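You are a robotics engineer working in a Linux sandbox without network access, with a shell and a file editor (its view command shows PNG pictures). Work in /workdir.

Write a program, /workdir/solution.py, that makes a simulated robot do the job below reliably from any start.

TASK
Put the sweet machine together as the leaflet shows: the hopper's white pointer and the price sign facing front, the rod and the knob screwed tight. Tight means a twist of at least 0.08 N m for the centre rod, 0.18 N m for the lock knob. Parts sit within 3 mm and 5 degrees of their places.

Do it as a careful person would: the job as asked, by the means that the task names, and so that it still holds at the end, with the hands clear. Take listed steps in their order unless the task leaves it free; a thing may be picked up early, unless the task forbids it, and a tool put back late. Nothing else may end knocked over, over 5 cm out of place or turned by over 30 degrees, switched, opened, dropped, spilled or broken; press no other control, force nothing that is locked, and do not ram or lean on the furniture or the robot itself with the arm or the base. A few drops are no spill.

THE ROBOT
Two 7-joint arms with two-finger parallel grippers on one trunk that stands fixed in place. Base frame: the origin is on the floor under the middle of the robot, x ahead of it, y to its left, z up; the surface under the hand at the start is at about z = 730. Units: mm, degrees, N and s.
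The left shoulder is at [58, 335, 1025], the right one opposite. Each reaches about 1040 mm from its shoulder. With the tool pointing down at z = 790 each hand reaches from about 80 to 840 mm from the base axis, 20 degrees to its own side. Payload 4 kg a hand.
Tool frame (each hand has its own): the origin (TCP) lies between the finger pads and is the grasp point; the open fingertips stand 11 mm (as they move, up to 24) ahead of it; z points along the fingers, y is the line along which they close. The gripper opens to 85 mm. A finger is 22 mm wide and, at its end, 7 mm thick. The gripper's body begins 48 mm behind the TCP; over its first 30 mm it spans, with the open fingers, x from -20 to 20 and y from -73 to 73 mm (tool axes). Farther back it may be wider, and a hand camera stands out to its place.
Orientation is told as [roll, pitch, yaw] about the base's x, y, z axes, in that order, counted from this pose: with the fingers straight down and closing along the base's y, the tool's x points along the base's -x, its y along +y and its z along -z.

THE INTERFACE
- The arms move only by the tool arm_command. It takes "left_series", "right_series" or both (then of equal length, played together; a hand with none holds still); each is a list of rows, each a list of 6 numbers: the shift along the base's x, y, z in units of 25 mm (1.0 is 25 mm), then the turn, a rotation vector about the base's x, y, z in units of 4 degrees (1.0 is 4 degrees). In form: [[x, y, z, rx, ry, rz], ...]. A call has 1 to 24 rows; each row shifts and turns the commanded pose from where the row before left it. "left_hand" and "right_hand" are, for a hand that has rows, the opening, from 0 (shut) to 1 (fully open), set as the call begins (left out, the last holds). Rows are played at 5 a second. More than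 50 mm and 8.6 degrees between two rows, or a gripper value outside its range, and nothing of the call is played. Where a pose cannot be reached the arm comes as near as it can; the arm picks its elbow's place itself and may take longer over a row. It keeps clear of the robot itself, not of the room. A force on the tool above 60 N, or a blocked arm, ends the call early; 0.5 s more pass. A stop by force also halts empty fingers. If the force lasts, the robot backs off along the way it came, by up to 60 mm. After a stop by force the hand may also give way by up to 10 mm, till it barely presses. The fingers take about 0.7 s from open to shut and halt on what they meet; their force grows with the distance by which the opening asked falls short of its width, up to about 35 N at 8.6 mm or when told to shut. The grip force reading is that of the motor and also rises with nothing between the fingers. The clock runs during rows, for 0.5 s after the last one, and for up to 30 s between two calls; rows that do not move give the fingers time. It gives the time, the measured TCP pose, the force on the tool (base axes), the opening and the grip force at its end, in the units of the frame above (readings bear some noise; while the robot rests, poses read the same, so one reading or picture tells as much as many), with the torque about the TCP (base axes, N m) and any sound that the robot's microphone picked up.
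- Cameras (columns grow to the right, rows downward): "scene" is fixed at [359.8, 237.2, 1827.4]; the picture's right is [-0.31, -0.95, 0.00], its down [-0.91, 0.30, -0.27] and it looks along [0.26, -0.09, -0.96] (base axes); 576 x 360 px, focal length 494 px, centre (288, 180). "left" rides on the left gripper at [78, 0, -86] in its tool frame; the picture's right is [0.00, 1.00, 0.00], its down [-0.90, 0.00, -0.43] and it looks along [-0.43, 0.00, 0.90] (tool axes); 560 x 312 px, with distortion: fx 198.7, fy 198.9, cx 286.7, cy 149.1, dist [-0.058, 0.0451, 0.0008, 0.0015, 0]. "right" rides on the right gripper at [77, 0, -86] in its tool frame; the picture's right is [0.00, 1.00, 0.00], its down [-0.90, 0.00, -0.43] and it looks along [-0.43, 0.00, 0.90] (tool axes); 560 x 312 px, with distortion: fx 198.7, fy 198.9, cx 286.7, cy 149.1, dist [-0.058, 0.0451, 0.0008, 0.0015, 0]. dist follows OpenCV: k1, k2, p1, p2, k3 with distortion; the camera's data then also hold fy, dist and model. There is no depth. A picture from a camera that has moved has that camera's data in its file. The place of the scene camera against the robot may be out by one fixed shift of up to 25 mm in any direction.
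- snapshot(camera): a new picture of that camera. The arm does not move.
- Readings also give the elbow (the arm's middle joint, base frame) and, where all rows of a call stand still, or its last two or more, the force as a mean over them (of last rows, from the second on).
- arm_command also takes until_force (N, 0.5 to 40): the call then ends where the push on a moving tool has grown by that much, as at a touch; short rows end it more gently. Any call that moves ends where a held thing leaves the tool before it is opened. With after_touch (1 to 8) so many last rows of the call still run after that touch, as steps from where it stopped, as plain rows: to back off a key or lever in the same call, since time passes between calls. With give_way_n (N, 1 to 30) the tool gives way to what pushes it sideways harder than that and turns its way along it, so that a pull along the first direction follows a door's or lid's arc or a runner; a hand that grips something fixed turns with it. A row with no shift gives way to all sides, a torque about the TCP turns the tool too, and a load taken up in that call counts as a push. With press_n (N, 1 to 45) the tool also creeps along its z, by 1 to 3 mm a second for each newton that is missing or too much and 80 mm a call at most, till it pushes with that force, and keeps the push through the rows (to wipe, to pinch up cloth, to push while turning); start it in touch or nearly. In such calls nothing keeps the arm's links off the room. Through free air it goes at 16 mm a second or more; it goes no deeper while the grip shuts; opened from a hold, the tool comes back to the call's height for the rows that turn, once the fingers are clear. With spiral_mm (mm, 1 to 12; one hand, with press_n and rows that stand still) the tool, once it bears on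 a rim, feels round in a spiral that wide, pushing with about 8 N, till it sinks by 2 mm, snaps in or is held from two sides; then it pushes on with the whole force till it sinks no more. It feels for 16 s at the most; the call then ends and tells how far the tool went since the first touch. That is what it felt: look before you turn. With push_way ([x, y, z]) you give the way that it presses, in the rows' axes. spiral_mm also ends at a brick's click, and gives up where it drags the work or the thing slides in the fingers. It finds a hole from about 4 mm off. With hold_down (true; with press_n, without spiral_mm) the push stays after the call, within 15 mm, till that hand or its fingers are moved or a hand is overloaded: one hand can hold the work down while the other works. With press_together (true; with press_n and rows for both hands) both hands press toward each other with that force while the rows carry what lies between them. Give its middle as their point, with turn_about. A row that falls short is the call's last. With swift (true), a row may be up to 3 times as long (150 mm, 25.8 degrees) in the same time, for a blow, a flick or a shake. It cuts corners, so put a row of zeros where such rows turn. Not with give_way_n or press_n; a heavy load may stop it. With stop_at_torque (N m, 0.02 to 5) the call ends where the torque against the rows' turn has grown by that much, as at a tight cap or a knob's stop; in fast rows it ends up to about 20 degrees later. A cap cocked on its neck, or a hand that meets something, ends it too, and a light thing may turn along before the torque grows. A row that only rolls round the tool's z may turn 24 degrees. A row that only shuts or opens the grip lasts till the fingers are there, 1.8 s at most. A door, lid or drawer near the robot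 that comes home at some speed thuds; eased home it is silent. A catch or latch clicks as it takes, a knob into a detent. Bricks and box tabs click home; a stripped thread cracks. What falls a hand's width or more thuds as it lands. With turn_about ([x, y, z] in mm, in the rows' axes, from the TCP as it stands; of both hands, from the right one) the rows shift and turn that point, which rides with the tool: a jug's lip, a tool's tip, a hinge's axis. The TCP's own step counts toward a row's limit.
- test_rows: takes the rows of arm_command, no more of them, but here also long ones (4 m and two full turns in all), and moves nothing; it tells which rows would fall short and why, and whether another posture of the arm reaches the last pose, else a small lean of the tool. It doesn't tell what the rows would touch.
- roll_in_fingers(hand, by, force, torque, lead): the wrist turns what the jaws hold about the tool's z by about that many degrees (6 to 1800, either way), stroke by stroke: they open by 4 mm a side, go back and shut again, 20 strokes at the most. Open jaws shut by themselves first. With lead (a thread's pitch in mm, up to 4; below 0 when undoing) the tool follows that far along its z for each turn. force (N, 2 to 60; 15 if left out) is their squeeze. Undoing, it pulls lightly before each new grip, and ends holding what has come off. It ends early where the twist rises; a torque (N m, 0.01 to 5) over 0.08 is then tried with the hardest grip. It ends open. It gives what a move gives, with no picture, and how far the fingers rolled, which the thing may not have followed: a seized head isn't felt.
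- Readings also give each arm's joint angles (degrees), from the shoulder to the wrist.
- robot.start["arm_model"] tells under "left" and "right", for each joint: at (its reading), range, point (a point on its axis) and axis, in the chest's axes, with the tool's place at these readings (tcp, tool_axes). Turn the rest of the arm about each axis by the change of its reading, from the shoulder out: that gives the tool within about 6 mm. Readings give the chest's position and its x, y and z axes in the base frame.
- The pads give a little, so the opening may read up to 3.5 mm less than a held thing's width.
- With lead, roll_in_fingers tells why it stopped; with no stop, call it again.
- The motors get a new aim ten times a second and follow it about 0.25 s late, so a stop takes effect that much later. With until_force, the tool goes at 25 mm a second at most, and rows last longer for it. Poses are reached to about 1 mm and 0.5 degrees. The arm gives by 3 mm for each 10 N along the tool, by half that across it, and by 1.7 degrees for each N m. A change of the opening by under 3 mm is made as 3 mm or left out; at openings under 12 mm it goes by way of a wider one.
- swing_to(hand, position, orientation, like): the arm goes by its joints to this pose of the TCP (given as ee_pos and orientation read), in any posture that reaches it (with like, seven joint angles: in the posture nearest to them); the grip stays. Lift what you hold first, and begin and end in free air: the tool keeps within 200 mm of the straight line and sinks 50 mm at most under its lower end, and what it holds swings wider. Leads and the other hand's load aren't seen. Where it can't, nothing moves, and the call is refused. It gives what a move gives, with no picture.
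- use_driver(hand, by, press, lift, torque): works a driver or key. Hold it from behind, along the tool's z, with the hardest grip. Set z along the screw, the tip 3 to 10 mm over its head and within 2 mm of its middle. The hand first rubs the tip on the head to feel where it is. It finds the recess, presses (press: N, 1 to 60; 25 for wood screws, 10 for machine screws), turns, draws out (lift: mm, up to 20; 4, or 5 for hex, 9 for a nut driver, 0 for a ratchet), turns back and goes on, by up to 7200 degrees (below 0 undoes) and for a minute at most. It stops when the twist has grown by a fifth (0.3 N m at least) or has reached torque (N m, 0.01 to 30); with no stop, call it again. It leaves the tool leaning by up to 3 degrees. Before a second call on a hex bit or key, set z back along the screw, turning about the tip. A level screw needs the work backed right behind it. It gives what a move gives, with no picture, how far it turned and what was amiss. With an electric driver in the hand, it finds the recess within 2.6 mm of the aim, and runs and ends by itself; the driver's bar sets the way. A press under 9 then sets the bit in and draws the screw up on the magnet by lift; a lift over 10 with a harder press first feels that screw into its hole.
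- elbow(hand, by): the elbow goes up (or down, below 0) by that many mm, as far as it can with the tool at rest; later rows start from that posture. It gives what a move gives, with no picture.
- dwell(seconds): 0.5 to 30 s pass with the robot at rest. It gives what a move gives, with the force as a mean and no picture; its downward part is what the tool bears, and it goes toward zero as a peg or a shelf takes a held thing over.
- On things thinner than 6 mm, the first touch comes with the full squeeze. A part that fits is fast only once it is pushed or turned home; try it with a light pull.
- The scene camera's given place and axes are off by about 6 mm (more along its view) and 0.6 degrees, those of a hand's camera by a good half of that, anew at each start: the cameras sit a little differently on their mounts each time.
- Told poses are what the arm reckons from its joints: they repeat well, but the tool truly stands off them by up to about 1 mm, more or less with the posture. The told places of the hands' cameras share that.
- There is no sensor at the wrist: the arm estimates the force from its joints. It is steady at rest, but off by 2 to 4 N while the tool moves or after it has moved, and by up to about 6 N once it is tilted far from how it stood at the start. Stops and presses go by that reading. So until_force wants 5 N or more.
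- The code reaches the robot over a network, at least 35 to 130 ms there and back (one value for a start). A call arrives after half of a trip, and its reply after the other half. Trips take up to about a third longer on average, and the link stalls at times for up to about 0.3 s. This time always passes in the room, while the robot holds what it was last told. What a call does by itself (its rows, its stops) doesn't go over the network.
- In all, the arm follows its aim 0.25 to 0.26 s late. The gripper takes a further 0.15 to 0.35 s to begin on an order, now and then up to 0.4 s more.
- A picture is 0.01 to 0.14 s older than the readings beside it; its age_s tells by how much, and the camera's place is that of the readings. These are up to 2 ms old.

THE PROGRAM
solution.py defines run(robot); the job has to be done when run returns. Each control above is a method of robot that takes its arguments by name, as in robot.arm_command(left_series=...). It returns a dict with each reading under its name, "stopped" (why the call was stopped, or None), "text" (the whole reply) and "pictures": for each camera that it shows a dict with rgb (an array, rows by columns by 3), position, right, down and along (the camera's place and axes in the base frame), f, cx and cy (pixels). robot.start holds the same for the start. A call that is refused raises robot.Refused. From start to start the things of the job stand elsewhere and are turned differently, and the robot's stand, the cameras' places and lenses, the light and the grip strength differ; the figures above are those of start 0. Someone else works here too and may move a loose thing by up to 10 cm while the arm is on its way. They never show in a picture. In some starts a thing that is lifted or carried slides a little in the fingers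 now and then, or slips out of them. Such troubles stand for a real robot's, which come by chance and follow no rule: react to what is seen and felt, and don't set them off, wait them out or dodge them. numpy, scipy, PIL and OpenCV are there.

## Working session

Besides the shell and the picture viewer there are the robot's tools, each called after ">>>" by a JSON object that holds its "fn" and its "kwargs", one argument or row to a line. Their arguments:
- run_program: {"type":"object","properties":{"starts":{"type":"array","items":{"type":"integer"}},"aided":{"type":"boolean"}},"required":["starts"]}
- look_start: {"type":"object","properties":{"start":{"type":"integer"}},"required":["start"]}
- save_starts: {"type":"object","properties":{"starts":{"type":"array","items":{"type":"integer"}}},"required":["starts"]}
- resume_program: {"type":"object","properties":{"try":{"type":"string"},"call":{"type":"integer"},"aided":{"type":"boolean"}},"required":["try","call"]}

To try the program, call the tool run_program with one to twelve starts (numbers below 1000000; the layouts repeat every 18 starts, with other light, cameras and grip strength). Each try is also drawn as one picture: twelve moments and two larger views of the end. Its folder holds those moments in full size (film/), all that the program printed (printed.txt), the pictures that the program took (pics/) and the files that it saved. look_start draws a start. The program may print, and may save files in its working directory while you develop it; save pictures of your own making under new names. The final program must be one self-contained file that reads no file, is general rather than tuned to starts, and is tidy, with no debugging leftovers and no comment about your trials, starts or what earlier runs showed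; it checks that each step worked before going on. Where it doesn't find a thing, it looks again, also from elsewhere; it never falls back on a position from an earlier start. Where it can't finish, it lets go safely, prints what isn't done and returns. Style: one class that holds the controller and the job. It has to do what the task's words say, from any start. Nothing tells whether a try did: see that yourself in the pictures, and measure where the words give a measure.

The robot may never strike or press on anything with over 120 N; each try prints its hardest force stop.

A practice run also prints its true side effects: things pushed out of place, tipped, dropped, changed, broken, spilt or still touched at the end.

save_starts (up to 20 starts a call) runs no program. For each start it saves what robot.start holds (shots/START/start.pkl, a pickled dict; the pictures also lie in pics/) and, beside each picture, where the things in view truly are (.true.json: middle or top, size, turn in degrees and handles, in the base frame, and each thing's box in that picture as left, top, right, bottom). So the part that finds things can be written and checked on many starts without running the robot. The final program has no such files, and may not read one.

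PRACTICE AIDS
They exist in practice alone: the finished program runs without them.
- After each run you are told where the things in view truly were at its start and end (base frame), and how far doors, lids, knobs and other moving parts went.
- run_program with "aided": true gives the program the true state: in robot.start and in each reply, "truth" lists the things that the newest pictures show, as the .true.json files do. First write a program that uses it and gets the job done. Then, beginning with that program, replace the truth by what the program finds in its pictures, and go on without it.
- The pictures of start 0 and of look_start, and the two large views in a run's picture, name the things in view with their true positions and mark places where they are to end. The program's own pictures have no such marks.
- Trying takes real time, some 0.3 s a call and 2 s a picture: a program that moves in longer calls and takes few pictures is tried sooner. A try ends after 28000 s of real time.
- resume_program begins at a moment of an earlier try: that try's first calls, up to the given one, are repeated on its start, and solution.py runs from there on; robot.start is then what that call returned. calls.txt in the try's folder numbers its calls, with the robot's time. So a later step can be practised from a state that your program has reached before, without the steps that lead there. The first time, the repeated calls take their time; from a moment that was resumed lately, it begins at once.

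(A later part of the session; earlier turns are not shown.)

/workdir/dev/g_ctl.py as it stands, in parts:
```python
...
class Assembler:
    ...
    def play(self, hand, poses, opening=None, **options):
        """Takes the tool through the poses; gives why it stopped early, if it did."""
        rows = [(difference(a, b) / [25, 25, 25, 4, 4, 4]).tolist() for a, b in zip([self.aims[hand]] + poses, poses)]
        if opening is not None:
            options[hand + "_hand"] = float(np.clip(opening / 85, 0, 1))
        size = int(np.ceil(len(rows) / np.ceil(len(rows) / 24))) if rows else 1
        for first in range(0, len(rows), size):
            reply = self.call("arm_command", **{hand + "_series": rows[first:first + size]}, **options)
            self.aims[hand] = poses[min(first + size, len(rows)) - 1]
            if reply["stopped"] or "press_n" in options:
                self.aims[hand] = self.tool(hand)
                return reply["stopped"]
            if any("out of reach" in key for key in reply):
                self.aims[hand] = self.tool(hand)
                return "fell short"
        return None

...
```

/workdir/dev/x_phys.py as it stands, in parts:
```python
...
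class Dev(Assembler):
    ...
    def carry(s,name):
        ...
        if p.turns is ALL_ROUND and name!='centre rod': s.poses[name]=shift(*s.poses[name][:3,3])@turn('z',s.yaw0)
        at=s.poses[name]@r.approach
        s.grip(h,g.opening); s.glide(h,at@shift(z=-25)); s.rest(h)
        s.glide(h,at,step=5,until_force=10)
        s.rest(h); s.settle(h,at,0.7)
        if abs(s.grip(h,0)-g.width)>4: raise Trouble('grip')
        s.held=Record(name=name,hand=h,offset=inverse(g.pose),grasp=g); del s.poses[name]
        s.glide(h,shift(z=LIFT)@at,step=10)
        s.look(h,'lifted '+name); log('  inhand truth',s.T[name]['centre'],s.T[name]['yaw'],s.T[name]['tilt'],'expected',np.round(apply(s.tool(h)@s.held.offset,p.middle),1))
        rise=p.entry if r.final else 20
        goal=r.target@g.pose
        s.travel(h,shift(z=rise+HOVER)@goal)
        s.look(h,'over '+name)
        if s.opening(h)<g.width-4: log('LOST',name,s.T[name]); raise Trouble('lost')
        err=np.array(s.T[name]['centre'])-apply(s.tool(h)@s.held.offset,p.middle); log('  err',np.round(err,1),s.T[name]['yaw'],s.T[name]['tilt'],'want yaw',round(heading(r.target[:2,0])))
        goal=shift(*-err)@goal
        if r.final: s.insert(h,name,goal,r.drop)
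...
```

>>> {"fn": "run_program", "kwargs": {
  "starts": [0,2,3,4,5,7,8,9,11,13,16,17],
  "aided": true
}}

```text
start 0: the program ran to its end; ended at 281 s after 161 calls; force stops 0; side effects: none; picture: runs/016_start0/film.png
truly, at the start (base frame, mm): sweet machine base middle [665.0, 99.0, 805.0], turned -173.0 degrees; coin box middle [800.0, -325.0, 770.0], turned 51.0 degrees; catch dish middle [462.0, -103.0, 737.0], turned 47.0 degrees; chute plate middle [505.0, -3.0, 739.0], turned 178.0 degrees; coin plate middle [541.0, -70.0, 739.0], turned -162.0 degrees; price sign middle [611.0, -301.0, 768.0], turned -112.0 degrees; hopper middle [788.0, 460.0, 750.0], turned 103.0 degrees; dosing wheel middle [874.0, -175.0, 741.0], turned -170.0 degrees; stirrer middle [486.0, 104.0, 738.0], turned 128.0 degrees; large ring middle [589.0, 474.0, 738.0], turned -148.0 degrees; globe middle [710.0, 311.0, 777.0], turned 10.0 degrees; small ring middle [549.0, 319.0, 737.0], turned -121.0 degrees; domed lid middle [659.0, -102.0, 743.0], turned -94.0 degrees; centre rod middle [660.0, -321.0, 789.0], turned -112.0 degrees; lock knob middle [571.0, -26.0, 740.0], turned -78.0 degrees; parts block middle [593.0, -293.0, 743.0], turned -112.0 degrees
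truly, at the end (base frame, mm): sweet machine base middle [665.0, 99.0, 805.0], turned -173.0 degrees; coin box middle [716.0, -24.0, 752.0], turned 123.0 degrees; catch dish middle [690.0, 153.0, 749.0], turned -173.0 degrees; chute plate middle [505.0, -3.0, 739.0], turned 178.0 degrees; coin plate middle [541.0, -70.0, 739.0], turned -162.0 degrees; price sign middle [611.0, -301.0, 768.0], turned -112.0 degrees; hopper middle [788.0, 460.0, 750.0], turned 103.0 degrees; dosing wheel middle [874.0, -175.0, 741.0], turned -170.0 degrees; stirrer middle [486.0, 104.0, 738.0], turned 128.0 degrees; large ring middle [589.0, 474.0, 738.0], turned -148.0 degrees; globe middle [710.0, 311.0, 777.0], turned 10.0 degrees; small ring middle [549.0, 319.0, 737.0], turned -121.0 degrees; domed lid middle [659.0, -102.0, 743.0], turned -95.0 degrees; centre rod middle [660.0, -321.0, 789.0], turned -112.0 degrees; lock knob middle [571.0, -26.0, 740.0], turned -78.0 degrees; clothes peg middle [550.0, -630.0, 728.0], turned -70.0 degrees
TROUBLE catch dish grip 69
   now [526.0, -137.0, 737.0] 44.0 0
TROUBLE coin box stuck 151
   now [716.0, -24.0, 752.0] 123.0 90
seated 1 cpu 4

start 2: the program ran to its end; ended at 823 s after 547 calls; force stops 0; side effects: none; picture: runs/016_start2/film.png
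truly, at the start (base frame, mm): sweet machine base middle [572.0, 54.0, 805.0], turned -178.0 degrees; coin box middle [413.0, -96.0, 770.0], turned -150.0 degrees; catch dish middle [331.0, -134.0, 737.0], turned 87.0 degrees; chute plate middle [535.0, -425.0, 739.0], turned 68.0 degrees; coin plate middle [375.0, -355.0, 738.0], turned -175.0 degrees; price sign middle [454.0, -298.0, 768.0], turned -97.0 degrees; hopper middle [605.0, 401.0, 750.0], turned 31.0 degrees; dosing wheel middle [614.0, -330.0, 741.0], turned -132.0 degrees; stirrer middle [368.0, 104.0, 738.0], turned -97.0 degrees; large ring middle [419.0, 366.0, 738.0], turned -173.0 degrees; globe middle [578.0, 227.0, 777.0], turned -78.0 degrees; small ring middle [430.0, 234.0, 737.0], turned -115.0 degrees; domed lid middle [614.0, -159.0, 743.0], turned 55.0 degrees; centre rod middle [507.0, -304.0, 789.0], turned -97.0 degrees; lock knob middle [439.0, 101.0, 740.0], turned 84.0 degrees; parts block middle [434.0, -295.0, 743.0], turned -97.0 degrees
truly, at the end (base frame, mm): sweet machine base middle [572.0, 54.0, 805.0], turned -178.0 degrees; coin box middle [604.0, 4.0, 782.0], turned -178.0 degrees; catch dish middle [601.0, 106.0, 749.0], turned -178.0 degrees; chute plate middle [602.0, 82.0, 761.0], turned -178.0 degrees; coin plate middle [602.0, 78.0, 801.0], turned -178.0 degrees; price sign middle [515.0, 77.0, 769.0], turned -178.0 degrees; hopper middle [604.0, 37.0, 839.0], turned -178.0 degrees; dosing wheel middle [603.0, 30.0, 842.0], turned -177.0 degrees; stirrer middle [604.0, 30.0, 861.0], turned -177.0 degrees; large ring middle [605.0, 30.0, 839.0], turned -133.0 degrees; globe middle [603.0, 30.0, 894.0], turned -178.0 degrees; small ring middle [610.0,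 214.0, 737.0], turned -82.0 degrees; domed lid middle [614.0, -159.0, 743.0], turned 55.0 degrees; centre rod middle [603.0, 30.0, 923.0], turned -148.0 degrees; lock knob middle [439.0, 101.0, 740.0], turned 84.0 degrees; clothes peg middle [450.0, -680.0, 728.0], turned -70.0 degrees
slid coin plate [-0.4 -0.9  1.9]
TROUBLE dosing wheel stopped in row 4 (right hand): the held thing left the tool; the commanded pose is now the measured one 280
   now [615.0, -333.0, 741.0] -132.0 0
slid large ring [-0.4 -0.9 -2.7]
slid centre rod [  0.2  -0.6 -15.3]
TROUBLE small ring stopped in row 6 (left hand): the held thing left the tool; the commanded pose is now the measured one 537
   now [610.0, 214.0, 737.0] -82.0 180
seated 11 cpu 12

start 3: the program ran to its end; ended at 262 s after 145 calls; force stops 0; side effects: none; picture: runs/016_start3/film.png
truly, at the start (base frame, mm): sweet machine base middle [703.0, -71.0, 805.0], turned -94.0 degrees; coin box middle [652.0, -246.0, 770.0], turned 20.0 degrees; catch dish middle [512.0, 37.0, 737.0], turned -11.0 degrees; chute plate middle [532.0, -231.0, 739.0], turned 168.0 degrees; coin plate middle [549.0, -449.0, 739.0], turned 141.0 degrees; price sign middle [678.0, -357.0, 768.0], turned -92.0 degrees; hopper middle [712.0, 421.0, 750.0], turned 105.0 degrees; dosing wheel middle [945.0, -298.0, 741.0], turned 12.0 degrees; stirrer middle [636.0, 81.0, 738.0], turned 1.0 degrees; large ring middle [566.0, 427.0, 738.0], turned -8.0 degrees; globe middle [758.0, 167.0, 777.0], turned -89.0 degrees; small ring middle [571.0, 261.0, 737.0], turned 145.0 degrees; domed lid middle [755.0, -239.0, 743.0], turned -91.0 degrees; centre rod middle [731.0, -359.0, 789.0], turned -92.0 degrees; lock knob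 middle [562.0, -148.0, 740.0], turned 12.0 degrees; parts block middle [658.0, -356.0, 743.0], turned -92.0 degrees
truly, at the end (base frame, mm): sweet machine base middle [703.0, -71.0, 805.0], turned -94.0 degrees; coin box middle [761.0, -67.0, 774.0], turned 16.0 degrees; catch dish middle [654.0, -38.0, 749.0], turned -93.0 degrees; chute plate middle [532.0, -231.0, 739.0], turned 168.0 degrees; coin plate middle [549.0, -449.0, 739.0], turned 141.0 degrees; price sign middle [678.0, -357.0, 768.0], turned -92.0 degrees; hopper middle [712.0, 421.0, 750.0], turned 105.0 degrees; dosing wheel middle [945.0, -298.0, 741.0], turned 12.0 degrees; stirrer middle [636.0, 81.0, 738.0], turned 1.0 degrees; large ring middle [566.0, 427.0, 738.0], turned -8.0 degrees; globe middle [758.0, 167.0, 777.0], turned -89.0 degrees; small ring middle [571.0, 261.0, 737.0], turned 145.0 degrees; domed lid middle [755.0, -239.0, 743.0], turned -91.0 degrees; centre rod middle [731.0, -359.0, 789.0], turned -92.0 degrees; lock knob middle [562.0, -148.0, 740.0], turned 12.0 degrees; parts block middle [658.0, -356.0, 743.0], turned -92.0 degrees
TROUBLE coin box stuck 136
   now [761.0, -67.0, 774.0] 16.0 90
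seated 1 cpu 3

start 4: the program ran to its end; ended at 897 s after 578 calls; force stops 0; side effects: none; picture: runs/016_start4/film.png
truly, at the start (base frame, mm): sweet machine base middle [603.0, -96.0, 805.0], turned -94.0 degrees; coin box middle [439.0, -276.0, 770.0], turned -114.0 degrees; catch dish middle [526.0, -305.0, 737.0], turned -84.0 degrees; chute plate middle [460.0, -442.0, 743.0], turned 66.0 degrees; coin plate middle [444.0, -145.0, 739.0], turned -96.0 degrees; price sign middle [592.0, -426.0, 768.0], turned -56.0 degrees; hopper middle [609.0, 364.0, 750.0], turned 178.0 degrees; dosing wheel middle [789.0, -487.0, 741.0], turned 100.0 degrees; stirrer middle [437.0, 30.0, 738.0], turned -90.0 degrees; large ring middle [480.0, 317.0, 738.0], turned 92.0 degrees; globe middle [734.0, 138.0, 777.0], turned 75.0 degrees; small ring middle [448.0, 137.0, 737.0], turned -10.0 degrees; domed lid middle [640.0, -271.0, 743.0], turned -98.0 degrees; centre rod middle [636.0, -396.0, 789.0], turned -56.0 degrees; lock knob middle [421.0, -40.0, 740.0], turned 65.0 degrees; parts block middle [575.0, -437.0, 743.0], turned -56.0 degrees
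truly, at the end (base frame, mm): sweet machine base middle [603.0, -96.0, 805.0], turned -94.0 degrees; catch dish middle [555.0, -62.0, 749.0], turned -95.0 degrees; chute plate middle [578.0, -64.0, 761.0], turned -94.0 degrees; coin plate middle [583.0, -65.0, 801.0], turned -94.0 degrees; price sign middle [575.0, -152.0, 769.0], turned -94.0 degrees; hopper middle [623.0, -68.0, 839.0], turned -94.0 degrees; dosing wheel middle [631.0, -67.0, 842.0], turned 152.0 degrees; stirrer middle [630.0, -68.0, 861.0], turned -94.0 degrees; large ring middle [631.0, -69.0, 839.0], turned -94.0 degrees; globe middle [747.0, 171.0, 777.0], turned 62.0 degrees; small ring middle [448.0, 137.0, 737.0], turned -10.0 degrees; domed lid middle [640.0, -271.0, 743.0], turned -98.0 degrees; centre rod middle [704.0, 44.0, 737.0], turned -34.0 degrees; lock knob middle [421.0, -40.0, 740.0], turned 65.0 degrees; red tape gun middle [561.0, 619.0, 759.0], turned 10.0 degrees; parts block middle [574.0, -437.0, 743.0], turned -56.0 degrees
slid hopper [-0.4 -1.4  1.5]
TROUBLE centre rod it does not get tight 568
   now [704.0, 44.0, 737.0] -34.0 90
seated 9 cpu 9

start 5: the program ran to its end; ended at 1305 s after 852 calls; force stops 0; side effects: none; picture: runs/016_start5/film.png
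truly, at the start (base frame, mm): sweet machine base middle [692.0, 57.0, 805.0], turned -91.0 degrees; coin box middle [591.0, -378.0, 770.0], turned -179.0 degrees; catch dish middle [510.0, -207.0, 737.0], turned -117.0 degrees; chute plate middle [510.0, -92.0, 739.0], turned -36.0 degrees; coin plate middle [700.0, -403.0, 739.0], turned 59.0 degrees; price sign middle [551.0, -302.0, 768.0], turned -90.0 degrees; hopper middle [735.0, 463.0, 750.0], turned 27.0 degrees; dosing wheel middle [838.0, -300.0, 741.0], turned 93.0 degrees; stirrer middle [494.0, 134.0, 738.0], turned 10.0 degrees; large ring middle [557.0, 488.0, 738.0], turned -80.0 degrees; globe middle [708.0, 267.0, 777.0], turned -78.0 degrees; small ring middle [550.0, 320.0, 737.0], turned 2.0 degrees; domed lid middle [701.0, -140.0, 743.0], turned 95.0 degrees; centre rod middle [604.0, -302.0, 789.0], turned -90.0 degrees; lock knob middle [573.0, -3.0, 740.0], turned 141.0 degrees; parts block middle [531.0, -302.0, 743.0], turned -90.0 degrees
truly, at the end (base frame, mm): sweet machine base middle [693.0, 57.0, 805.0], turned -92.0 degrees; coin box middle [805.0, 85.0, 770.0], turned -90.0 degrees; catch dish middle [643.0, 88.0, 749.0], turned -2.0 degrees; chute plate middle [667.0, 88.0, 761.0], turned -92.0 degrees; coin plate middle [672.0, 87.0, 801.0], turned -92.0 degrees; price sign middle [667.0, 1.0, 769.0], turned -92.0 degrees; hopper middle [712.0, 86.0, 839.0], turned -92.0 degrees; dosing wheel middle [719.0, 86.0, 842.0], turned 147.0 degrees; stirrer middle [719.0, 86.0, 861.0], turned -93.0 degrees; large ring middle [718.0, 86.0, 839.0], turned -92.0 degrees; globe middle [719.0, 85.0, 894.0], turned -94.0 degrees; small ring middle [718.0, 84.0, 937.0], turned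 -98.0 degrees; domed lid middle [719.0, 85.0, 951.0], turned 86.0 degrees; centre rod middle [719.0, 86.0, 923.0], turned -134.0 degrees; lock knob middle [719.0, 86.0, 975.0], turned 174.0 degrees; leaflet middle [935.0, 2.0, 863.0], turned -79.0 degrees
TROUBLE coin box lost 106
   now [591.0, -388.0, 770.0] 177.0 0
BAD coin box: off [ -1.2  60.  -12.5] yaw 3 tilt 45
slid coin box [ 5.1 -0.1 -7.3]
slid coin plate [ 2.1  3.7 -1.6]
slid centre rod [ -0.8   0.2 -24.5]
slid domed lid [-1.   0.7 -4.8]
slid lock knob [-2.4  0.9 -0.3]
seated 14 cpu 14

start 7: the program ran to its end; ended at 1075 s after 683 calls; force stops 0; side effects: none; picture: runs/016_start7/film.png
truly, at the start (base frame, mm): sweet machine base middle [573.0, -149.0, 805.0], turned -96.0 degrees; coin box middle [516.0, -355.0, 770.0], turned -4.0 degrees; catch dish middle [410.0, -291.0, 737.0], turned 176.0 degrees; chute plate middle [388.0, -579.0, 739.0], turned 45.0 degrees; coin plate middle [488.0, -582.0, 739.0], turned -55.0 degrees; price sign middle [499.0, -459.0, 768.0], turned -96.0 degrees; hopper middle [592.0, 295.0, 750.0], turned -127.0 degrees; dosing wheel middle [646.0, -515.0, 741.0], turned 156.0 degrees; stirrer middle [409.0, -22.0, 738.0], turned -130.0 degrees; large ring middle [431.0, 372.0, 738.0], turned -126.0 degrees; globe middle [609.0, 28.0, 777.0], turned -83.0 degrees; small ring middle [430.0, 134.0, 737.0], turned -74.0 degrees; domed lid middle [683.0, -346.0, 743.0], turned -72.0 degrees; centre rod middle [552.0, -465.0, 789.0], turned -96.0 degrees; lock knob middle [364.0, -114.0, 740.0], turned -136.0 degrees; parts block middle [480.0, -457.0, 743.0], turned -96.0 degrees
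truly, at the end (base frame, mm): sweet machine base middle [574.0, -149.0, 805.0], turned -96.0 degrees; catch dish middle [527.0, -115.0, 749.0], turned -35.0 degrees; chute plate middle [550.0, -117.0, 761.0], turned -96.0 degrees; coin plate middle [554.0, -117.0, 801.0], turned -96.0 degrees; price sign middle [543.0, -204.0, 769.0], turned -96.0 degrees; hopper middle [594.0, -121.0, 839.0], turned -95.0 degrees; dosing wheel middle [602.0, -122.0, 842.0], turned -97.0 degrees; stirrer middle [602.0, -121.0, 861.0], turned -97.0 degrees; large ring middle [601.0, -121.0, 839.0], turned -24.0 degrees; globe middle [602.0, -121.0, 894.0], turned -93.0 degrees; small ring middle [602.0, -122.0, 937.0], turned -97.0 degrees; domed lid middle [602.0, -121.0, 951.0], turned -97.0 degrees; centre rod middle [601.0, -122.0, 923.0], turned -96.0 degrees; lock knob middle [601.0, -122.0, 975.0], turned -54.0 degrees; leaflet middle [802.0, -48.0, 863.0], turned -91.0 degrees; red tape gun middle [511.0, 569.0, 759.0], turned 10.0 degrees
BAD catch dish: off [1.7 1.8 0. ] yaw 61 tilt 0
slid catch dish [-1.4  1.   2.8]
slid price sign [ 0.   0.3 -2.8]
slid large ring [ 0.   0.4 -3.3]
seated 14 cpu 12

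start 8: the program ran to its end; ended at 446 s after 290 calls; force stops 0; side effects: none; picture: runs/016_start8/film.png
truly, at the start (base frame, mm): sweet machine base middle [565.0, -161.0, 805.0], turned -176.0 degrees; coin box middle [511.0, -311.0, 770.0], turned 99.0 degrees; catch dish middle [367.0, -198.0, 737.0], turned -97.0 degrees; chute plate middle [355.0, -388.0, 739.0], turned -55.0 degrees; coin plate middle [438.0, -578.0, 739.0], turned -37.0 degrees; price sign middle [487.0, -465.0, 768.0], turned -90.0 degrees; hopper middle [544.0, 298.0, 750.0], turned -108.0 degrees; dosing wheel middle [652.0, -519.0, 741.0], turned 139.0 degrees; stirrer middle [393.0, -61.0, 738.0], turned 37.0 degrees; large ring middle [386.0, 313.0, 738.0], turned -164.0 degrees; globe middle [609.0, 31.0, 777.0], turned 74.0 degrees; small ring middle [380.0, 138.0, 737.0], turned 18.0 degrees; domed lid middle [621.0, -340.0, 743.0], turned -120.0 degrees; centre rod middle [540.0, -465.0, 789.0], turned -90.0 degrees; lock knob middle [476.0, -36.0, 740.0], turned -66.0 degrees; parts block middle [467.0, -465.0, 743.0], turned -90.0 degrees
truly, at the end (base frame, mm): sweet machine base middle [565.0, -161.0, 805.0], turned -176.0 degrees; coin box middle [599.0, -209.0, 782.0], turned -176.0 degrees; catch dish middle [592.0, -108.0, 749.0], turned -86.0 degrees; chute plate middle [592.0, -131.0, 761.0], turned -176.0 degrees; coin plate middle [594.0, -136.0, 801.0], turned -176.0 degrees; price sign middle [507.0, -138.0, 769.0], turned -176.0 degrees; hopper middle [596.0, -175.0, 842.0], turned -177.0 degrees; dosing wheel middle [652.0, -519.0, 741.0], turned 139.0 degrees; stirrer middle [393.0, -61.0, 738.0], turned 37.0 degrees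; large ring middle [386.0, 313.0, 738.0], turned -164.0 degrees; globe middle [609.0, 31.0, 777.0], turned 74.0 degrees; small ring middle [380.0, 138.0, 737.0], turned 18.0 degrees; domed lid middle [621.0, -340.0, 743.0], turned -120.0 degrees; centre rod middle [540.0, -465.0, 789.0], turned -90.0 degrees; lock knob middle [476.0, -36.0, 740.0], turned -66.0 degrees; parts block middle [467.0, -465.0, 743.0], turned -90.0 degrees
BAD price sign: off [-0.3 -1.4  0. ] yaw 0 tilt 4
TROUBLE hopper stuck 281
   now [596.0, -175.0, 842.0] -177.0 4
seated 5 cpu 5

start 9: the program ran to its end; ended at 165 s after 117 calls; force stops 0; side effects: none; picture: runs/016_start9/film.png
truly, at the start (base frame, mm): sweet machine base middle [654.0, 31.0, 805.0], turned -86.0 degrees; coin box middle [616.0, -405.0, 770.0], turned 133.0 degrees; catch dish middle [463.0, -278.0, 737.0], turned -122.0 degrees; chute plate middle [699.0, -110.0, 739.0], turned -95.0 degrees; coin plate middle [811.0, -456.0, 739.0], turned 3.0 degrees; price sign middle [652.0, -294.0, 768.0], turned -108.0 degrees; hopper middle [675.0, 469.0, 750.0], turned -157.0 degrees; dosing wheel middle [841.0, -170.0, 741.0], turned 93.0 degrees; stirrer middle [508.0, -147.0, 738.0], turned -86.0 degrees; large ring middle [509.0, 443.0, 738.0], turned -157.0 degrees; globe middle [676.0, 272.0, 777.0], turned -80.0 degrees; small ring middle [516.0, 219.0, 737.0], turned 125.0 degrees; domed lid middle [614.0, -144.0, 743.0], turned 8.0 degrees; centre rod middle [702.0, -310.0, 789.0], turned -108.0 degrees; lock knob middle [462.0, 3.0, 740.0], turned -122.0 degrees; parts block middle [633.0, -287.0, 743.0], turned -108.0 degrees
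truly, at the end (base frame, mm): sweet machine base middle [654.0, 31.0, 805.0], turned -86.0 degrees; coin box middle [589.0, -555.0, 736.0], turned 177.0 degrees; catch dish middle [601.0, 58.0, 750.0], turned -86.0 degrees; chute plate middle [699.0, -110.0, 739.0], turned -95.0 degrees; coin plate middle [811.0, -456.0, 739.0], turned 3.0 degrees; price sign middle [652.0, -294.0, 768.0], turned -108.0 degrees; hopper middle [675.0, 469.0, 750.0], turned -157.0 degrees; dosing wheel middle [841.0, -170.0, 741.0], turned 93.0 degrees; stirrer middle [508.0, -147.0, 738.0], turned -86.0 degrees; large ring middle [509.0, 443.0, 738.0], turned -157.0 degrees; globe middle [676.0, 272.0, 777.0], turned -80.0 degrees; small ring middle [516.0, 219.0, 737.0], turned 125.0 degrees; domed lid middle [614.0, -144.0, 743.0], turned 8.0 degrees; centre rod middle [702.0, -310.0, 789.0], turned -108.0 degrees; lock knob middle [462.0, 3.0, 740.0], turned -122.0 degrees; clothes peg middle [550.0, -680.0, 728.0], turned -70.0 degrees
TROUBLE coin box stopped in row 4 (right hand): the held thing left the tool; the commanded pose is now the measured one 108
   now [589.0, -555.0, 736.0] 177.0 90
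seated 1 cpu 3

start 11: the program ran to its end; ended at 1170 s after 752 calls; force stops 0; side effects: none; picture: runs/016_start11/film.png
truly, at the start (base frame, mm): sweet machine base middle [522.0, -187.0, 805.0], turned -180.0 degrees; coin box middle [406.0, -309.0, 770.0], turned -174.0 degrees; catch dish middle [328.0, -220.0, 737.0], turned -144.0 degrees; chute plate middle [319.0, -539.0, 739.0], turned -158.0 degrees; coin plate middle [556.0, -382.0, 739.0], turned -145.0 degrees; price sign middle [437.0, -465.0, 768.0], turned -90.0 degrees; hopper middle [649.0, 272.0, 750.0], turned -92.0 degrees; dosing wheel middle [624.0, -542.0, 741.0], turned -109.0 degrees; stirrer middle [312.0, 194.0, 738.0], turned 110.0 degrees; large ring middle [470.0, 237.0, 738.0], turned -166.0 degrees; globe middle [471.0, 32.0, 777.0], turned 89.0 degrees; small ring middle [299.0, -6.0, 737.0], turned 88.0 degrees; domed lid middle [708.0, -421.0, 743.0], turned 106.0 degrees; centre rod middle [490.0, -465.0, 789.0], turned -90.0 degrees; lock knob middle [321.0, -113.0, 740.0], turned 73.0 degrees; parts block middle [417.0, -465.0, 743.0], turned -90.0 degrees
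truly, at the end (base frame, mm): sweet machine base middle [522.0, -187.0, 805.0], turned -180.0 degrees; catch dish middle [552.0, -136.0, 749.0], turned -179.0 degrees; coin plate middle [552.0, -164.0, 782.0], turned -180.0 degrees; price sign middle [466.0, -162.0, 769.0], turned 179.0 degrees; hopper middle [552.0, -205.0, 839.0], turned -180.0 degrees; dosing wheel middle [553.0, -212.0, 842.0], turned 179.0 degrees; large ring middle [551.0, -212.0, 839.0], turned 180.0 degrees; globe middle [552.0, -212.0, 894.0], turned -178.0 degrees; small ring middle [553.0, -211.0, 937.0], turned 177.0 degrees; domed lid middle [553.0, -212.0, 951.0], turned -78.0 degrees; centre rod middle [552.0, -212.0, 923.0], turned 179.0 degrees; lock knob middle [552.0, -212.0, 975.0], turned 171.0 degrees; leaflet middle [747.0, -94.0, 863.0], turned -84.0 degrees; red tape gun middle [461.0, 569.0, 759.0], turned 10.0 degrees; parts block middle [419.0, -465.0, 743.0], turned -90.0 degrees; delivery box right bottom flap middle [352.0, 795.0, 734.0], turned to -0.0 degrees (shut 90.0, open 0.0)
truly, parts that move: delivery box right bottom flap turns from 90 (shut) to 0 (open) degrees: -0 at the start, -0 to -0 on the way, -0 at the end; delivery box back wall turns from 90 (shut) to 0 (open) degrees: 178 at the start, 178 to 178 on the way, 178 at the end; delivery box right wall turns from 90 (shut) to 0 (open) degrees: 2 at the start, 2 to 2 on the way, 2 at the end; delivery box right top flap turns from 90 (shut) to 0 (open) degrees: -0 at the start, -0 to -0 on the way, -0 at the end
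TROUBLE catch dish grip 69
   now [351.0, -173.0, 737.0] -143.0 0
BAD chute plate: off [ 3.8 12.  -2. ] yaw 3 tilt 10
slid price sign [-1.6  0.8 -5. ]
BAD coin plate: off [ 1.8 -0.5 -4. ] yaw 0 tilt 0
slid hopper [-0.4  0.8  1.9]
TROUBLE large ring lost 374
   now [471.0, 237.0, 738.0] -165.0 0
BAD large ring: off [ 2.8 -0.5  0. ] yaw 0 tilt 0
slid globe [ 1.6  1.1 -6.1]
seated 14 cpu 17

start 13: the program ran to its end; ended at 570 s after 402 calls; force stops 0; side effects: none; picture: runs/016_start13/film.png
truly, at the start (base frame, mm): sweet machine base middle [605.0, -92.0, 805.0], turned 149.0 degrees; coin box middle [520.0, -250.0, 770.0], turned -26.0 degrees; catch dish middle [434.0, 196.0, 737.0], turned -103.0 degrees; chute plate middle [648.0, -337.0, 739.0], turned -117.0 degrees; coin plate middle [382.0, -152.0, 739.0], turned -88.0 degrees; price sign middle [537.0, -415.0, 768.0], turned -90.0 degrees; hopper middle [661.0, 256.0, 750.0], turned 12.0 degrees; dosing wheel middle [532.0, -511.0, 741.0], turned -2.0 degrees; stirrer middle [420.0, -55.0, 738.0], turned 78.0 degrees; large ring middle [501.0, 390.0, 738.0], turned -133.0 degrees; globe middle [640.0, 111.0, 777.0], turned -89.0 degrees; small ring middle [503.0, 88.0, 737.0], turned -82.0 degrees; domed lid middle [767.0, -424.0, 743.0], turned -135.0 degrees; centre rod middle [590.0, -415.0, 789.0], turned -90.0 degrees; lock knob middle [454.0, -131.0, 740.0], turned 76.0 degrees; parts block middle [517.0, -415.0, 743.0], turned -90.0 degrees
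truly, at the end (base frame, mm): sweet machine base middle [605.0, -92.0, 805.0], turned 149.0 degrees; coin box middle [604.0, -151.0, 782.0], turned 149.0 degrees; catch dish middle [657.0, -64.0, 749.0], turned 44.0 degrees; chute plate middle [645.0, -84.0, 761.0], turned 149.0 degrees; coin plate middle [642.0, -88.0, 801.0], turned 149.0 degrees; price sign middle [569.0, -44.0, 769.0], turned 149.0 degrees; hopper middle [622.0, -123.0, 839.0], turned 149.0 degrees; dosing wheel middle [619.0, -130.0, 842.0], turned -92.0 degrees; stirrer middle [618.0, -129.0, 861.0], turned 143.0 degrees; large ring middle [617.0, -128.0, 839.0], turned -55.0 degrees; globe middle [640.0, 111.0, 777.0], turned -89.0 degrees; small ring middle [503.0, 88.0, 737.0], turned -82.0 degrees; domed lid middle [767.0, -424.0, 743.0], turned -135.0 degrees; centre rod middle [774.0, -333.0, 737.0], turned -137.0 degrees; lock knob middle [454.0, -131.0, 740.0], turned 76.0 degrees; parts block middle [515.0, -415.0, 743.0], turned -90.0 degrees
TROUBLE catch dish grip 70
   now [511.0, 182.0, 737.0] -102.0 0
slid price sign [-0.4 -0.2 -3. ]
TROUBLE centre rod lost 392
   now [774.0, -333.0, 737.0] -137.0 90
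seated 9 cpu 9

start 16: the program ran to its end; ended at 1239 s after 774 calls; force stops 0; side effects: none; picture: runs/016_start16/film.png
truly, at the start (base frame, mm): sweet machine base middle [629.0, -80.0, 805.0], turned -6.0 degrees; coin box middle [481.0, -345.0, 770.0], turned 100.0 degrees; catch dish middle [433.0, -250.0, 737.0], turned 14.0 degrees; chute plate middle [769.0, -525.0, 739.0], turned 32.0 degrees; coin plate middle [533.0, -207.0, 739.0], turned 130.0 degrees; price sign middle [576.0, -462.0, 768.0], turned -97.0 degrees; hopper middle [676.0, 342.0, 750.0], turned -56.0 degrees; dosing wheel middle [866.0, -313.0, 741.0], turned -159.0 degrees; stirrer middle [478.0, 15.0, 738.0], turned 14.0 degrees; large ring middle [492.0, 323.0, 738.0], turned -104.0 degrees; globe middle [675.0, 114.0, 777.0], turned -93.0 degrees; small ring middle [487.0, 187.0, 737.0], turned -64.0 degrees; domed lid middle [633.0, -322.0, 743.0], turned 149.0 degrees; centre rod middle [629.0, -468.0, 789.0], turned -97.0 degrees; lock knob middle [484.0, -99.0, 740.0], turned 42.0 degrees; parts block middle [557.0, -460.0, 743.0], turned -97.0 degrees
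truly, at the end (base frame, mm): sweet machine base middle [628.0, -79.0, 805.0], turned -7.0 degrees; catch dish middle [592.0, -126.0, 749.0], turned -126.0 degrees; chute plate middle [595.0, -103.0, 761.0], turned -7.0 degrees; coin plate middle [596.0, -98.0, 801.0], turned -7.0 degrees; price sign middle [680.0, -113.0, 769.0], turned -7.0 degrees; hopper middle [600.0, -58.0, 839.0], turned -7.0 degrees; dosing wheel middle [600.0, -51.0, 842.0], turned 112.0 degrees; stirrer middle [601.0, -51.0, 861.0], turned -8.0 degrees; large ring middle [601.0, -50.0, 839.0], turned -7.0 degrees; globe middle [601.0, -52.0, 894.0], turned -173.0 degrees; small ring middle [600.0, -52.0, 937.0], turned -8.0 degrees; domed lid middle [601.0, -52.0, 951.0], turned -17.0 degrees; centre rod middle [601.0, -51.0, 923.0], turned -5.0 degrees; lock knob middle [601.0, -51.0, 975.0], turned 147.0 degrees; leaflet middle [883.0, -19.0, 863.0], turned -90.0 degrees; red tape gun middle [561.0, 619.0, 759.0], turned 10.0 degrees
slid chute plate [-0.4 -3.9 -2.6]
BAD price sign: off [-0.9 -2.8  0. ] yaw 0 tilt 4
TROUBLE dosing wheel stopped in row 7 (right hand): the held thing left the tool; the commanded pose is now the measured one 297
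   now [823.0, -309.0, 741.0] -161.0 0
TROUBLE stirrer lost 352
   now [478.0, 17.0, 738.0] 7.0 0
BAD domed lid: off [ 0.8 -3.   0. ] yaw -8 tilt 0
seated 14 cpu 18

start 17: the program ran to its end; ended at 1016 s after 666 calls; force stops 0; side effects: none; picture: runs/016_start17/film.png
truly, at the start (base frame, mm): sweet machine base middle [491.0, -75.0, 805.0], turned -94.0 degrees; coin box middle [342.0, 12.0, 770.0], turned -177.0 degrees; catch dish middle [337.0, -187.0, 737.0], turned 129.0 degrees; chute plate middle [391.0, -443.0, 739.0], turned -86.0 degrees; coin plate middle [498.0, -461.0, 739.0], turned -6.0 degrees; price sign middle [468.0, -339.0, 768.0], turned -94.0 degrees; hopper middle [669.0, 417.0, 750.0], turned 38.0 degrees; dosing wheel middle [615.0, -356.0, 741.0], turned -50.0 degrees; stirrer middle [332.0, 99.0, 738.0], turned 17.0 degrees; large ring middle [432.0, 430.0, 738.0], turned 16.0 degrees; globe middle [523.0, 128.0, 777.0], turned 46.0 degrees; small ring middle [325.0, 220.0, 737.0], turned 7.0 degrees; domed lid middle [449.0, -230.0, 743.0], turned -87.0 degrees; centre rod middle [521.0, -343.0, 789.0], turned -94.0 degrees; lock knob middle [309.0, -91.0, 740.0], turned 25.0 degrees; parts block middle [448.0, -338.0, 743.0], turned -94.0 degrees
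truly, at the end (base frame, mm): sweet machine base middle [491.0, -75.0, 805.0], turned -94.0 degrees; catch dish middle [443.0, -41.0, 749.0], turned -20.0 degrees; chute plate middle [467.0, -43.0, 761.0], turned -94.0 degrees; coin plate middle [471.0, -44.0, 801.0], turned -94.0 degrees; price sign middle [462.0, -130.0, 769.0], turned -94.0 degrees; hopper middle [512.0, -46.0, 839.0], turned -94.0 degrees; dosing wheel middle [519.0, -48.0, 842.0], turned 20.0 degrees; stirrer middle [518.0, -47.0, 861.0], turned -101.0 degrees; large ring middle [520.0, -47.0, 839.0], turned -96.0 degrees; globe middle [518.0, -46.0, 894.0], turned -95.0 degrees; small ring middle [518.0, -46.0, 937.0], turned -94.0 degrees; domed lid middle [518.0, -47.0, 951.0], turned -95.0 degrees; centre rod middle [518.0, -47.0, 923.0], turned -93.0 degrees; lock knob middle [518.0, -47.0, 975.0], turned 158.0 degrees; leaflet middle [734.0, -14.0, 863.0], turned -91.0 degrees; parts block middle [447.0, -338.0, 743.0], turned -94.0 degrees
slid domed lid [ 0.  -0.1 -5.8]
seated 14 cpu 15
```

```bash
cd /workdir; sh() { s=$1; n=$2; echo "=== start $s $n"; awk -v n="$n" '/^PLAN/{p=index($0,n)>0} p' runs/016_start$s/log.txt | sed -E 's/ M\[[^]]*\]//; s/ q=\[[^]]*\]//; s/arm_command //' | cut -c1-170 | awk '/_hand.: 0.0\}/{q=1} /^PLAN/{q=0;print} q' | head -${3:-8}; }; sh 2 "dosing wheel" 5; sh 2 "small ring" 7; sh 5 "coin box" 8; sh 9 "coin box" 7; sh 11 "large ring" 8;  sh 13 "centre rod" 8; sh 16 "dosing wheel" 7; sh 16 stirrer 8; sh 5 "centre rod" 8; sh 2 "centre rod" 8; grep -h -E "inhand|  err" runs/016_start{2,5,16}/log.txt | sed -E 's/inhand truth/L/' | paste - - | cut -c1-170 | head -50
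```

```text
=== start 2 dosing wheel
PLAN dosing wheel right legs 1 drop 0 call 266
   #276 t=398.9 n=1 {'right_hand': 0.0} -> [614.3, -330.2, 766.2] F[-0.7, -0.5, 0.2] o=22.0  
   #277 t=400.5 n=5 {} -> [614.3, -329.5, 806.2] F[0.3, -2.5, -1.4] o=22.0  
  inhand truth [614.0, -330.0, 780.0] -132.0 0 expected [ 614.1 -329.7  780.2]
   #280 t=403.3 n=18 {} -> [613.7, -329.6, 938.4] F[-0.2, 0.2, 0.1] o=0.0 stopped in row 4 (right hand): the held thing left the tool; the commanded pose is now the {'hea
=== start 2 small ring
PLAN small ring left legs 1 drop 7.0 call 522
   #533 t=807.3 n=1 {'left_hand': 0.0} -> [469.7, 226.9, 760.4] F[1.5, 1.1, 1.6] o=7.2  
   #534 t=808.9 n=5 {} -> [469.6, 227.4, 801.5] F[1.1, 0.7, -0.9] o=7.2  
  inhand truth [430.0, 233.0, 778.0] -113.0 0 expected [429.7 234.2 777.1]
   #537 t=811.9 n=24 {} -> [468.9, 227.2, 1001.7] F[1.4, 0.6, 0.2] o=0.0 stopped in row 6 (left hand): the held thing left the tool; the commanded pose is now the  {'hear
TROUBLE small ring stopped in row 6 (left hand): the held thing left the tool; the commanded pose is now the measured one
   #540 t=814.5 n=1 {'left_hand': 0.17647058823529413} -> [469.0, 227.1, 1001.6] F[2.1, 0.2, 0.0] o=14.8  
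=== start 5 coin box
PLAN coin box right legs 1 drop 18.5 call 88
   #100 t=153.3 n=1 {'right_hand': 0.0} -> [591.3, -387.7, 816.3] F[0.4, -0.4, 1.2] o=64.8  
   #101 t=154.5 n=5 {} -> [590.4, -387.7, 849.1] F[-0.4, 0.4, -0.3] o=41.2 stopped in row 5 (right hand): the held thing left the tool; the commanded pose is now the 
  inhand truth [591.0, -388.0, 770.0] 177.0 0 expected [ 590.5 -377.7  802.5]
   #104 t=161.3 n=23 {} -> [753.9, 86.9, 921.8] F[-0.1, -0.8, 1.2] o=0.0  
LOST coin box {'name': 'coin box', 'centre': [591.0, -388.0, 770.0], 'size': [65.0, 33.0, 81.0], 'yaw': 177.0, 'tilt': 0, 'foot_top_z': [730.0, 811.0]}
TROUBLE coin box lost
   #109 t=164.7 n=1 {'right_hand': 0.17647058823529413} -> [753.9, 86.9, 922.2] F[-0.5, -0.5, 0.9] o=14.8  
=== start 9 coin box
PLAN coin box right legs 1 drop 18.5 call 87
   #104 t=150.4 n=1 {'right_hand': 0.0} -> [607.9, -413.5, 816.6] F[2.1, -0.9, 1.7] o=64.8  
   #105 t=151.7 n=4 {} -> [607.6, -413.6, 855.6] F[1.7, -0.8, -1.0] o=64.8  
  inhand truth [616.0, -405.0, 810.0] 133.0 0 expected [ 615.7 -404.9  809.6]
   #108 t=154.9 n=15 {} -> [607.5, -413.7, 970.1] F[0.5, -1.2, -0.5] o=0.0 stopped in row 4 (right hand): the held thing left the tool; the commanded pose is now the 
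TROUBLE coin box stopped in row 4 (right hand): the held thing left the tool; the commanded pose is now the measured one
   #111 t=157.3 n=1 {'right_hand': 0.17647058823529413} -> [607.5, -413.2, 970.0] F[0.5, -1.1, -0.6] o=14.9  
=== start 11 large ring
PLAN large ring right legs 1 drop 23.5 call 359
   #368 t=546.2 n=1 {'right_hand': 0.0} -> [425.4, 226.1, 762.1] F[-0.4, -1.3, 0.0] o=8.4  
   #369 t=547.6 n=5 {} -> [425.2, 226.0, 802.8] F[0.1, -1.2, -0.3] o=0.0 stopped in row 5 (right hand): the held thing left the tool; the commanded pose is now the 
  inhand truth [471.0, 237.0, 738.0] -165.0 0 expected [469.6 237.2 778.2]
   #372 t=553.5 n=20 {} -> [506.8, -212.2, 922.5] F[-0.6, -1.5, 0.8] o=0.0  
LOST large ring {'name': 'large ring', 'centre': [471.0, 237.0, 738.0], 'size': [100.0, 100.0, 16.0], 'yaw': -165.0, 'tilt': 0, 'foot_top_z': [730.0, 746.0]}
TROUBLE large ring lost
   #377 t=557.0 n=1 {'right_hand': 0.17647058823529413} -> [506.8, -212.1, 922.7] F[-0.6, -1.4, 0.9] o=14.9  
=== start 13 centre rod
PLAN centre rod right legs 1 drop 0 call 376
   #386 t=550.1 n=1 {'right_hand': 0.0} -> [589.4, -415.2, 806.0] F[-1.1, -1.1, 0.6] o=13.6  
   #387 t=551.5 n=4 {} -> [588.3, -414.7, 845.8] F[0.4, 0.1, -2.5] o=5.5  
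  inhand truth [588.0, -415.0, 793.0] -90.0 0 expected [ 588.3 -414.8  828.5]
   #390 t=557.9 n=22 {} -> [620.3, -131.1, 971.2] F[-3.6, -2.5, 15.3] o=6.0  
LOST centre rod {'name': 'centre rod', 'centre': [622.0, -134.0, 922.0], 'size': [16.0, 14.0, 105.0], 'yaw': 140.0, 'tilt': 5, 'foot_top_z': [869.0, 975.0]}
TROUBLE centre rod lost
   #395 t=562.6 n=1 {'right_hand': 0.2411764705882353} -> [620.3, -131.0, 971.3] F[-0.4, 0.1, 1.0] o=20.7  {'heard': 'thud, thud'}
=== start 16 dosing wheel
PLAN dosing wheel right legs 1 drop 0 call 283
   #293 t=456.7 n=1 {'right_hand': 0.0} -> [860.3, -315.5, 768.4] F[1.2, 1.8, 0.3] o=22.1  
   #294 t=458.2 n=5 {} -> [860.3, -315.0, 808.7] F[1.2, 1.8, -1.3] o=22.1  
  inhand truth [866.0, -313.0, 782.0] -159.0 0 expected [ 866.3 -312.8  781.4]
   #297 t=461.9 n=23 {} -> [793.6, -302.2, 1028.5] F[2.6, 2.6, -0.8] o=0.0 stopped in row 7 (right hand): the held thing left the tool; the commanded pose is now the {'he
TROUBLE dosing wheel stopped in row 7 (right hand): the held thing left the tool; the commanded pose is now the measured one
   #300 t=464.2 n=1 {'right_hand': 0.17647058823529413} -> [793.6, -302.2, 1028.6] F[2.1, 1.2, -1.2] o=14.9  
=== start 16 stirrer
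PLAN stirrer right legs 1 drop 0 call 333
   #346 t=523.5 n=1 {'right_hand': 0.0} -> [478.4, 15.2, 760.2] F[0.1, -0.9, -0.1] o=22.1  
   #347 t=524.8 n=4 {} -> [478.2, 14.6, 799.7] F[-1.4, 1.5, -0.7] o=0.0 stopped in row 4 (right hand): the held thing left the tool; the commanded pose is now the 
  inhand truth [478.0, 17.0, 738.0] 7.0 0 expected [478.4  14.7 777.9]
   #350 t=529.0 n=12 {} -> [600.1, -50.1, 919.6] F[0.7, -0.2, -1.1] o=0.0  
LOST stirrer {'name': 'stirrer', 'centre': [478.0, 17.0, 738.0], 'size': [66.0, 66.0, 16.0], 'yaw': 7.0, 'tilt': 0, 'foot_top_z': [730.0, 746.0]}
TROUBLE stirrer lost
   #355 t=532.4 n=1 {'right_hand': 0.17647058823529413} -> [600.2, -50.2, 919.7] F[0.7, -0.2, -1.0] o=14.9  
=== start 5 centre rod
PLAN centre rod left legs 1 drop 0 call 389
   #402 t=569.6 n=1 {'left_hand': 0.0} -> [600.1, -299.3, 808.0] F[-2.1, -0.6, 0.7] o=13.7  
   #403 t=571.2 n=5 {} -> [599.9, -299.5, 848.4] F[0.1, -2.4, -0.1] o=13.7  
  inhand truth [603.0, -302.0, 805.0] -90.0 0 expected [ 604.  -301.9  829.5]
   #406 t=576.5 n=17 {} -> [716.3, 89.1, 975.8] F[-1.6, -0.3, 12.8] o=13.7  
  err [ -0.8   0.2 -24.5] -76.0 1 want yaw -76
   #409 t=578.4 n=1 {} -> [714.5, 89.6, 975.5] F[-0.8, -0.1, 7.1] o=13.7  
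   #411 t=580.2 n=1 {} -> [713.7, 88.5, 975.7] F[0.4, 0.5, 3.9] o=13.7  
=== start 2 centre rod
PLAN centre rod right legs 1 drop 0 call 377
   #387 t=549.3 n=1 {'right_hand': 0.0} -> [505.8, -305.5, 806.8] F[0.0, -0.4, -1.3] o=13.7  
   #388 t=550.9 n=5 {} -> [505.4, -305.3, 847.2] F[0.4, -1.2, -0.8] o=13.7  
  inhand truth [505.0, -304.0, 813.0] -97.0 0 expected [ 505.7 -304.3  829.2]
   #391 t=556.2 n=16 {} -> [602.0, 30.3, 962.2] F[-1.4, -0.1, 3.9] o=13.7  
  err [  0.2  -0.6 -15.3] -148.0 0 want yaw -148
   #394 t=559.0 n=1 {} -> [602.5, 30.5, 967.7] F[0.4, -1.1, -3.1] o=13.7  
   #396 t=561.8 n=1 {} -> [603.6, 27.8, 971.2] F[0.5, -0.8, 1.0] o=13.7  
  L [330.0, -135.0, 777.0] 86.0 1 expected [ 330.8 -134.3  777.3]	  err [-0.3 -1.   0. ] -179.0 1 want yaw -178
  L [413.0, -97.0, 811.0] -151.0 0 expected [412.2 -96.1 810.3]	  err [ 0.5 -0.8  0.3] -179.0 0 want yaw -178
  L [534.0, -426.0, 778.0] 68.0 38 expected [ 535.3 -425.4  778.2]	  err [ 0.9 -0.9 -0.2] -178.0 1 want yaw -178
  L [454.0, -297.0, 808.0] -97.0 0 expected [ 454.2 -297.5  808.5]	  err [ 1.1 -0.9 -0.1] -178.0 1 want yaw -178
  L [375.0, -354.0, 779.0] -175.0 90 expected [ 375.5 -354.8  778.4]	  err [-0.4 -0.9  1.9] 180.0 53 want yaw 180
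  L [445.0, -45.0, 778.0] 180.0 53 expected [445.  -45.1 778.6]	  err [ 0.5 -0.  -0.7] -178.0 1 want yaw -178
  L [606.0, 400.0, 791.0] 31.0 1 expected [605.1 401.2 790.1]	  err [-0.4 -0.5  1. ] -178.0 1 want yaw -178
  L [614.0, -330.0, 780.0] -132.0 0 expected [ 614.1 -329.7  780.2]	  L [615.0, -333.0, 780.0] -133.0 0 expected [ 614.7 -333.   779.9]
  err [ 1.4 -0.1 -0.5] -179.0 0 want yaw -178	  L [369.0, 103.0, 777.0] -97.0 0 expected [368.8 103.4 777.6]
  err [0.5 0.1 0.1] -177.0 0 want yaw -178	  L [420.0, 365.0, 778.0] -173.0 0 expected [419.7 365.9 777.8]
  err [-0.4 -0.9 -2.7] -130.0 1 want yaw -133	  L [505.0, -304.0, 813.0] -97.0 0 expected [ 505.7 -304.3  829.2]
  err [  0.2  -0.6 -15.3] -148.0 0 want yaw -148	  L [578.0, 226.0, 816.0] -78.0 1 expected [578.1 226.6 816.3]
  err [ 0.6 -1.6 -0. ] -178.0 0 want yaw -178	  L [430.0, 233.0, 778.0] -113.0 0 expected [429.7 234.2 777.1]
  L [510.0, -206.0, 777.0] -117.0 1 expected [ 510.2 -207.   776.8]	  err [-0.7 -0.1 -0.3] -1.0 0 want yaw -1
  L [591.0, -388.0, 770.0] 177.0 0 expected [ 590.5 -377.7  802.5]	  L [591.0, -388.0, 811.0] 177.0 0 expected [ 590.9 -388.4  810.5]
  err [ 5.1 -0.1 -7.3] -91.0 8 want yaw -91	  L [510.0, -92.0, 778.0] -37.0 39 expected [510.1 -91.7 778.5]
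  err [-0.5 -0.2 -1. ] -91.0 1 want yaw -91	  L [551.0, -303.0, 807.0] -90.0 0 expected [ 551.1 -302.2  807.9]
  err [-0.3 -0.7 -0.1] -91.0 0 want yaw -91	  L [699.0, -403.0, 778.0] 59.0 126 expected [ 700.1 -403.   778.6]
  err [ 0.4 -1.3 -0.9] -165.0 126 want yaw -165	  L [714.0, -284.0, 779.0] -166.0 126 expected [ 714.7 -284.1  779.3]
  err [ 2.1  3.7 -1.6] 150.0 53 want yaw 150	  L [520.0, -120.0, 779.0] 149.0 53 expected [ 520.3 -119.5  779. ]
  err [-0.6  0.2 -1.1] -91.0 0 want yaw -91	  L [735.0, 462.0, 790.0] 26.0 1 expected [734.6 462.6 789.7]
  err [0.  0.  0.1] -92.0 1 want yaw -91	  L [839.0, -300.0, 781.0] 93.0 0 expected [ 838.3 -299.6  781.2]
  err [0.8 0.4 0.1] 149.0 0 want yaw 149	  L [494.0, 135.0, 778.0] 10.0 0 expected [494.  134.5 777.4]
  err [ 0.5 -0.7 -0.1] -91.0 0 want yaw -91	  L [556.0, 488.0, 778.0] -80.0 0 expected [556.5 487.9 777.7]
  err [-0.4  0.9  0.4] -91.0 0 want yaw -91	  L [603.0, -302.0, 805.0] -90.0 0 expected [ 604.  -301.9  829.5]
  err [ -0.8   0.2 -24.5] -76.0 1 want yaw -76	  L [708.0, 268.0, 816.0] -78.0 0 expected [708.  267.9 817.3]
  err [-0.3 -0.4 -1.1] -92.0 0 want yaw -91	  L [550.0, 320.0, 778.0] 1.0 0 expected [550.1 320.3 777.1]
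  err [-1.2 -0.3  0.1] -95.0 2 want yaw -91	  L [700.0, -140.0, 783.0] 95.0 0 expected [ 700.7 -140.4  782.8]
  err [-1.   0.7 -4.8] 89.0 3 want yaw 89	  L [572.0, -3.0, 780.0] 141.0 0 expected [572.6  -2.8 779.8]
  err [-2.4  0.9 -0.3] 59.0 5 want yaw 59	  L [433.0, -250.0, 776.0] 14.0 0 expected [ 432.9 -249.9  776.6]
  err [-0.1  0.5  0.1] -125.0 0 want yaw -126	  L [480.0, -345.0, 811.0] 99.0 1 expected [ 480.9 -344.3  810.1]
  err [0.3 1.2 0.5] -6.0 1 want yaw -6	  L [770.0, -525.0, 779.0] 32.0 38 expected [ 769.2 -524.5  778.9]
  err [ 0.7  0.7 -0.4] 179.0 40 want yaw 180	  L [473.0, -330.0, 778.0] -180.0 38 expected [ 473.2 -329.8  778.5]
  err [-0.4 -3.9 -2.6] -7.0 4 want yaw -6	  L [576.0, -463.0, 808.0] -97.0 0 expected [ 575.7 -462.3  807.4]
  err [0.7 0.3 0.6] -7.0 0 want yaw -7	  L [533.0, -207.0, 779.0] 130.0 126 expected [ 532.7 -207.   779.2]
  err [0.2 0.4 0.1] 165.0 52 want yaw 165	  L [490.0, -255.0, 779.0] 165.0 52 expected [ 489.7 -254.4  778.6]
  err [-0.  -0.5 -0.5] -7.0 1 want yaw -7	  L [675.0, 342.0, 791.0] -57.0 0 expected [675.3 342.3 789.6]
  err [ 0.2 -0.2  1.3] -7.0 1 want yaw -7	  L [866.0, -313.0, 782.0] -159.0 0 expected [ 866.3 -312.8  781.4]
  L [823.0, -310.0, 780.0] -161.0 0 expected [ 822.8 -309.7  780.5]	  err [-0.2  0.5 -1.1] 113.0 1 want yaw 113
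  L [478.0, 17.0, 738.0] 7.0 0 expected [478.4  14.7 777.9]	  L [478.0, 17.0, 778.0] 7.0 1 expected [477.9  16.8 778. ]
  err [ 0.2  0.3 -0.7] -7.0 1 want yaw -7	  L [492.0, 323.0, 777.0] -104.0 0 expected [491.8 323.3 776.5]
  err [ 0.5 -0.8  0.1] -7.0 0 want yaw -7	  L [629.0, -469.0, 829.0] -97.0 1 expected [ 628.8 -468.   828.5]
  err [ 0.8  0.4 -0. ] -6.0 0 want yaw -7	  L [675.0, 113.0, 816.0] -92.0 0 expected [674.6 113.  816.3]
  err [ 0.3 -0.3 -0.6] -171.0 0 want yaw -172	  L [487.0, 186.0, 776.0] -64.0 1 expected [487.4 186.1 776.7]
  err [-0.4  0.  -0.8] -7.0 0 want yaw -7	  L [633.0, -322.0, 784.0] 149.0 0 expected [ 633.  -322.   783.2]
  err [-0.2  0.2  0.9] -7.0 0 want yaw -7	  L [485.0, -100.0, 780.0] 42.0 1 expected [484.  -99.2 780. ]
  err [-0.7  0.1 -0.4] -127.0 0 want yaw -127	
```

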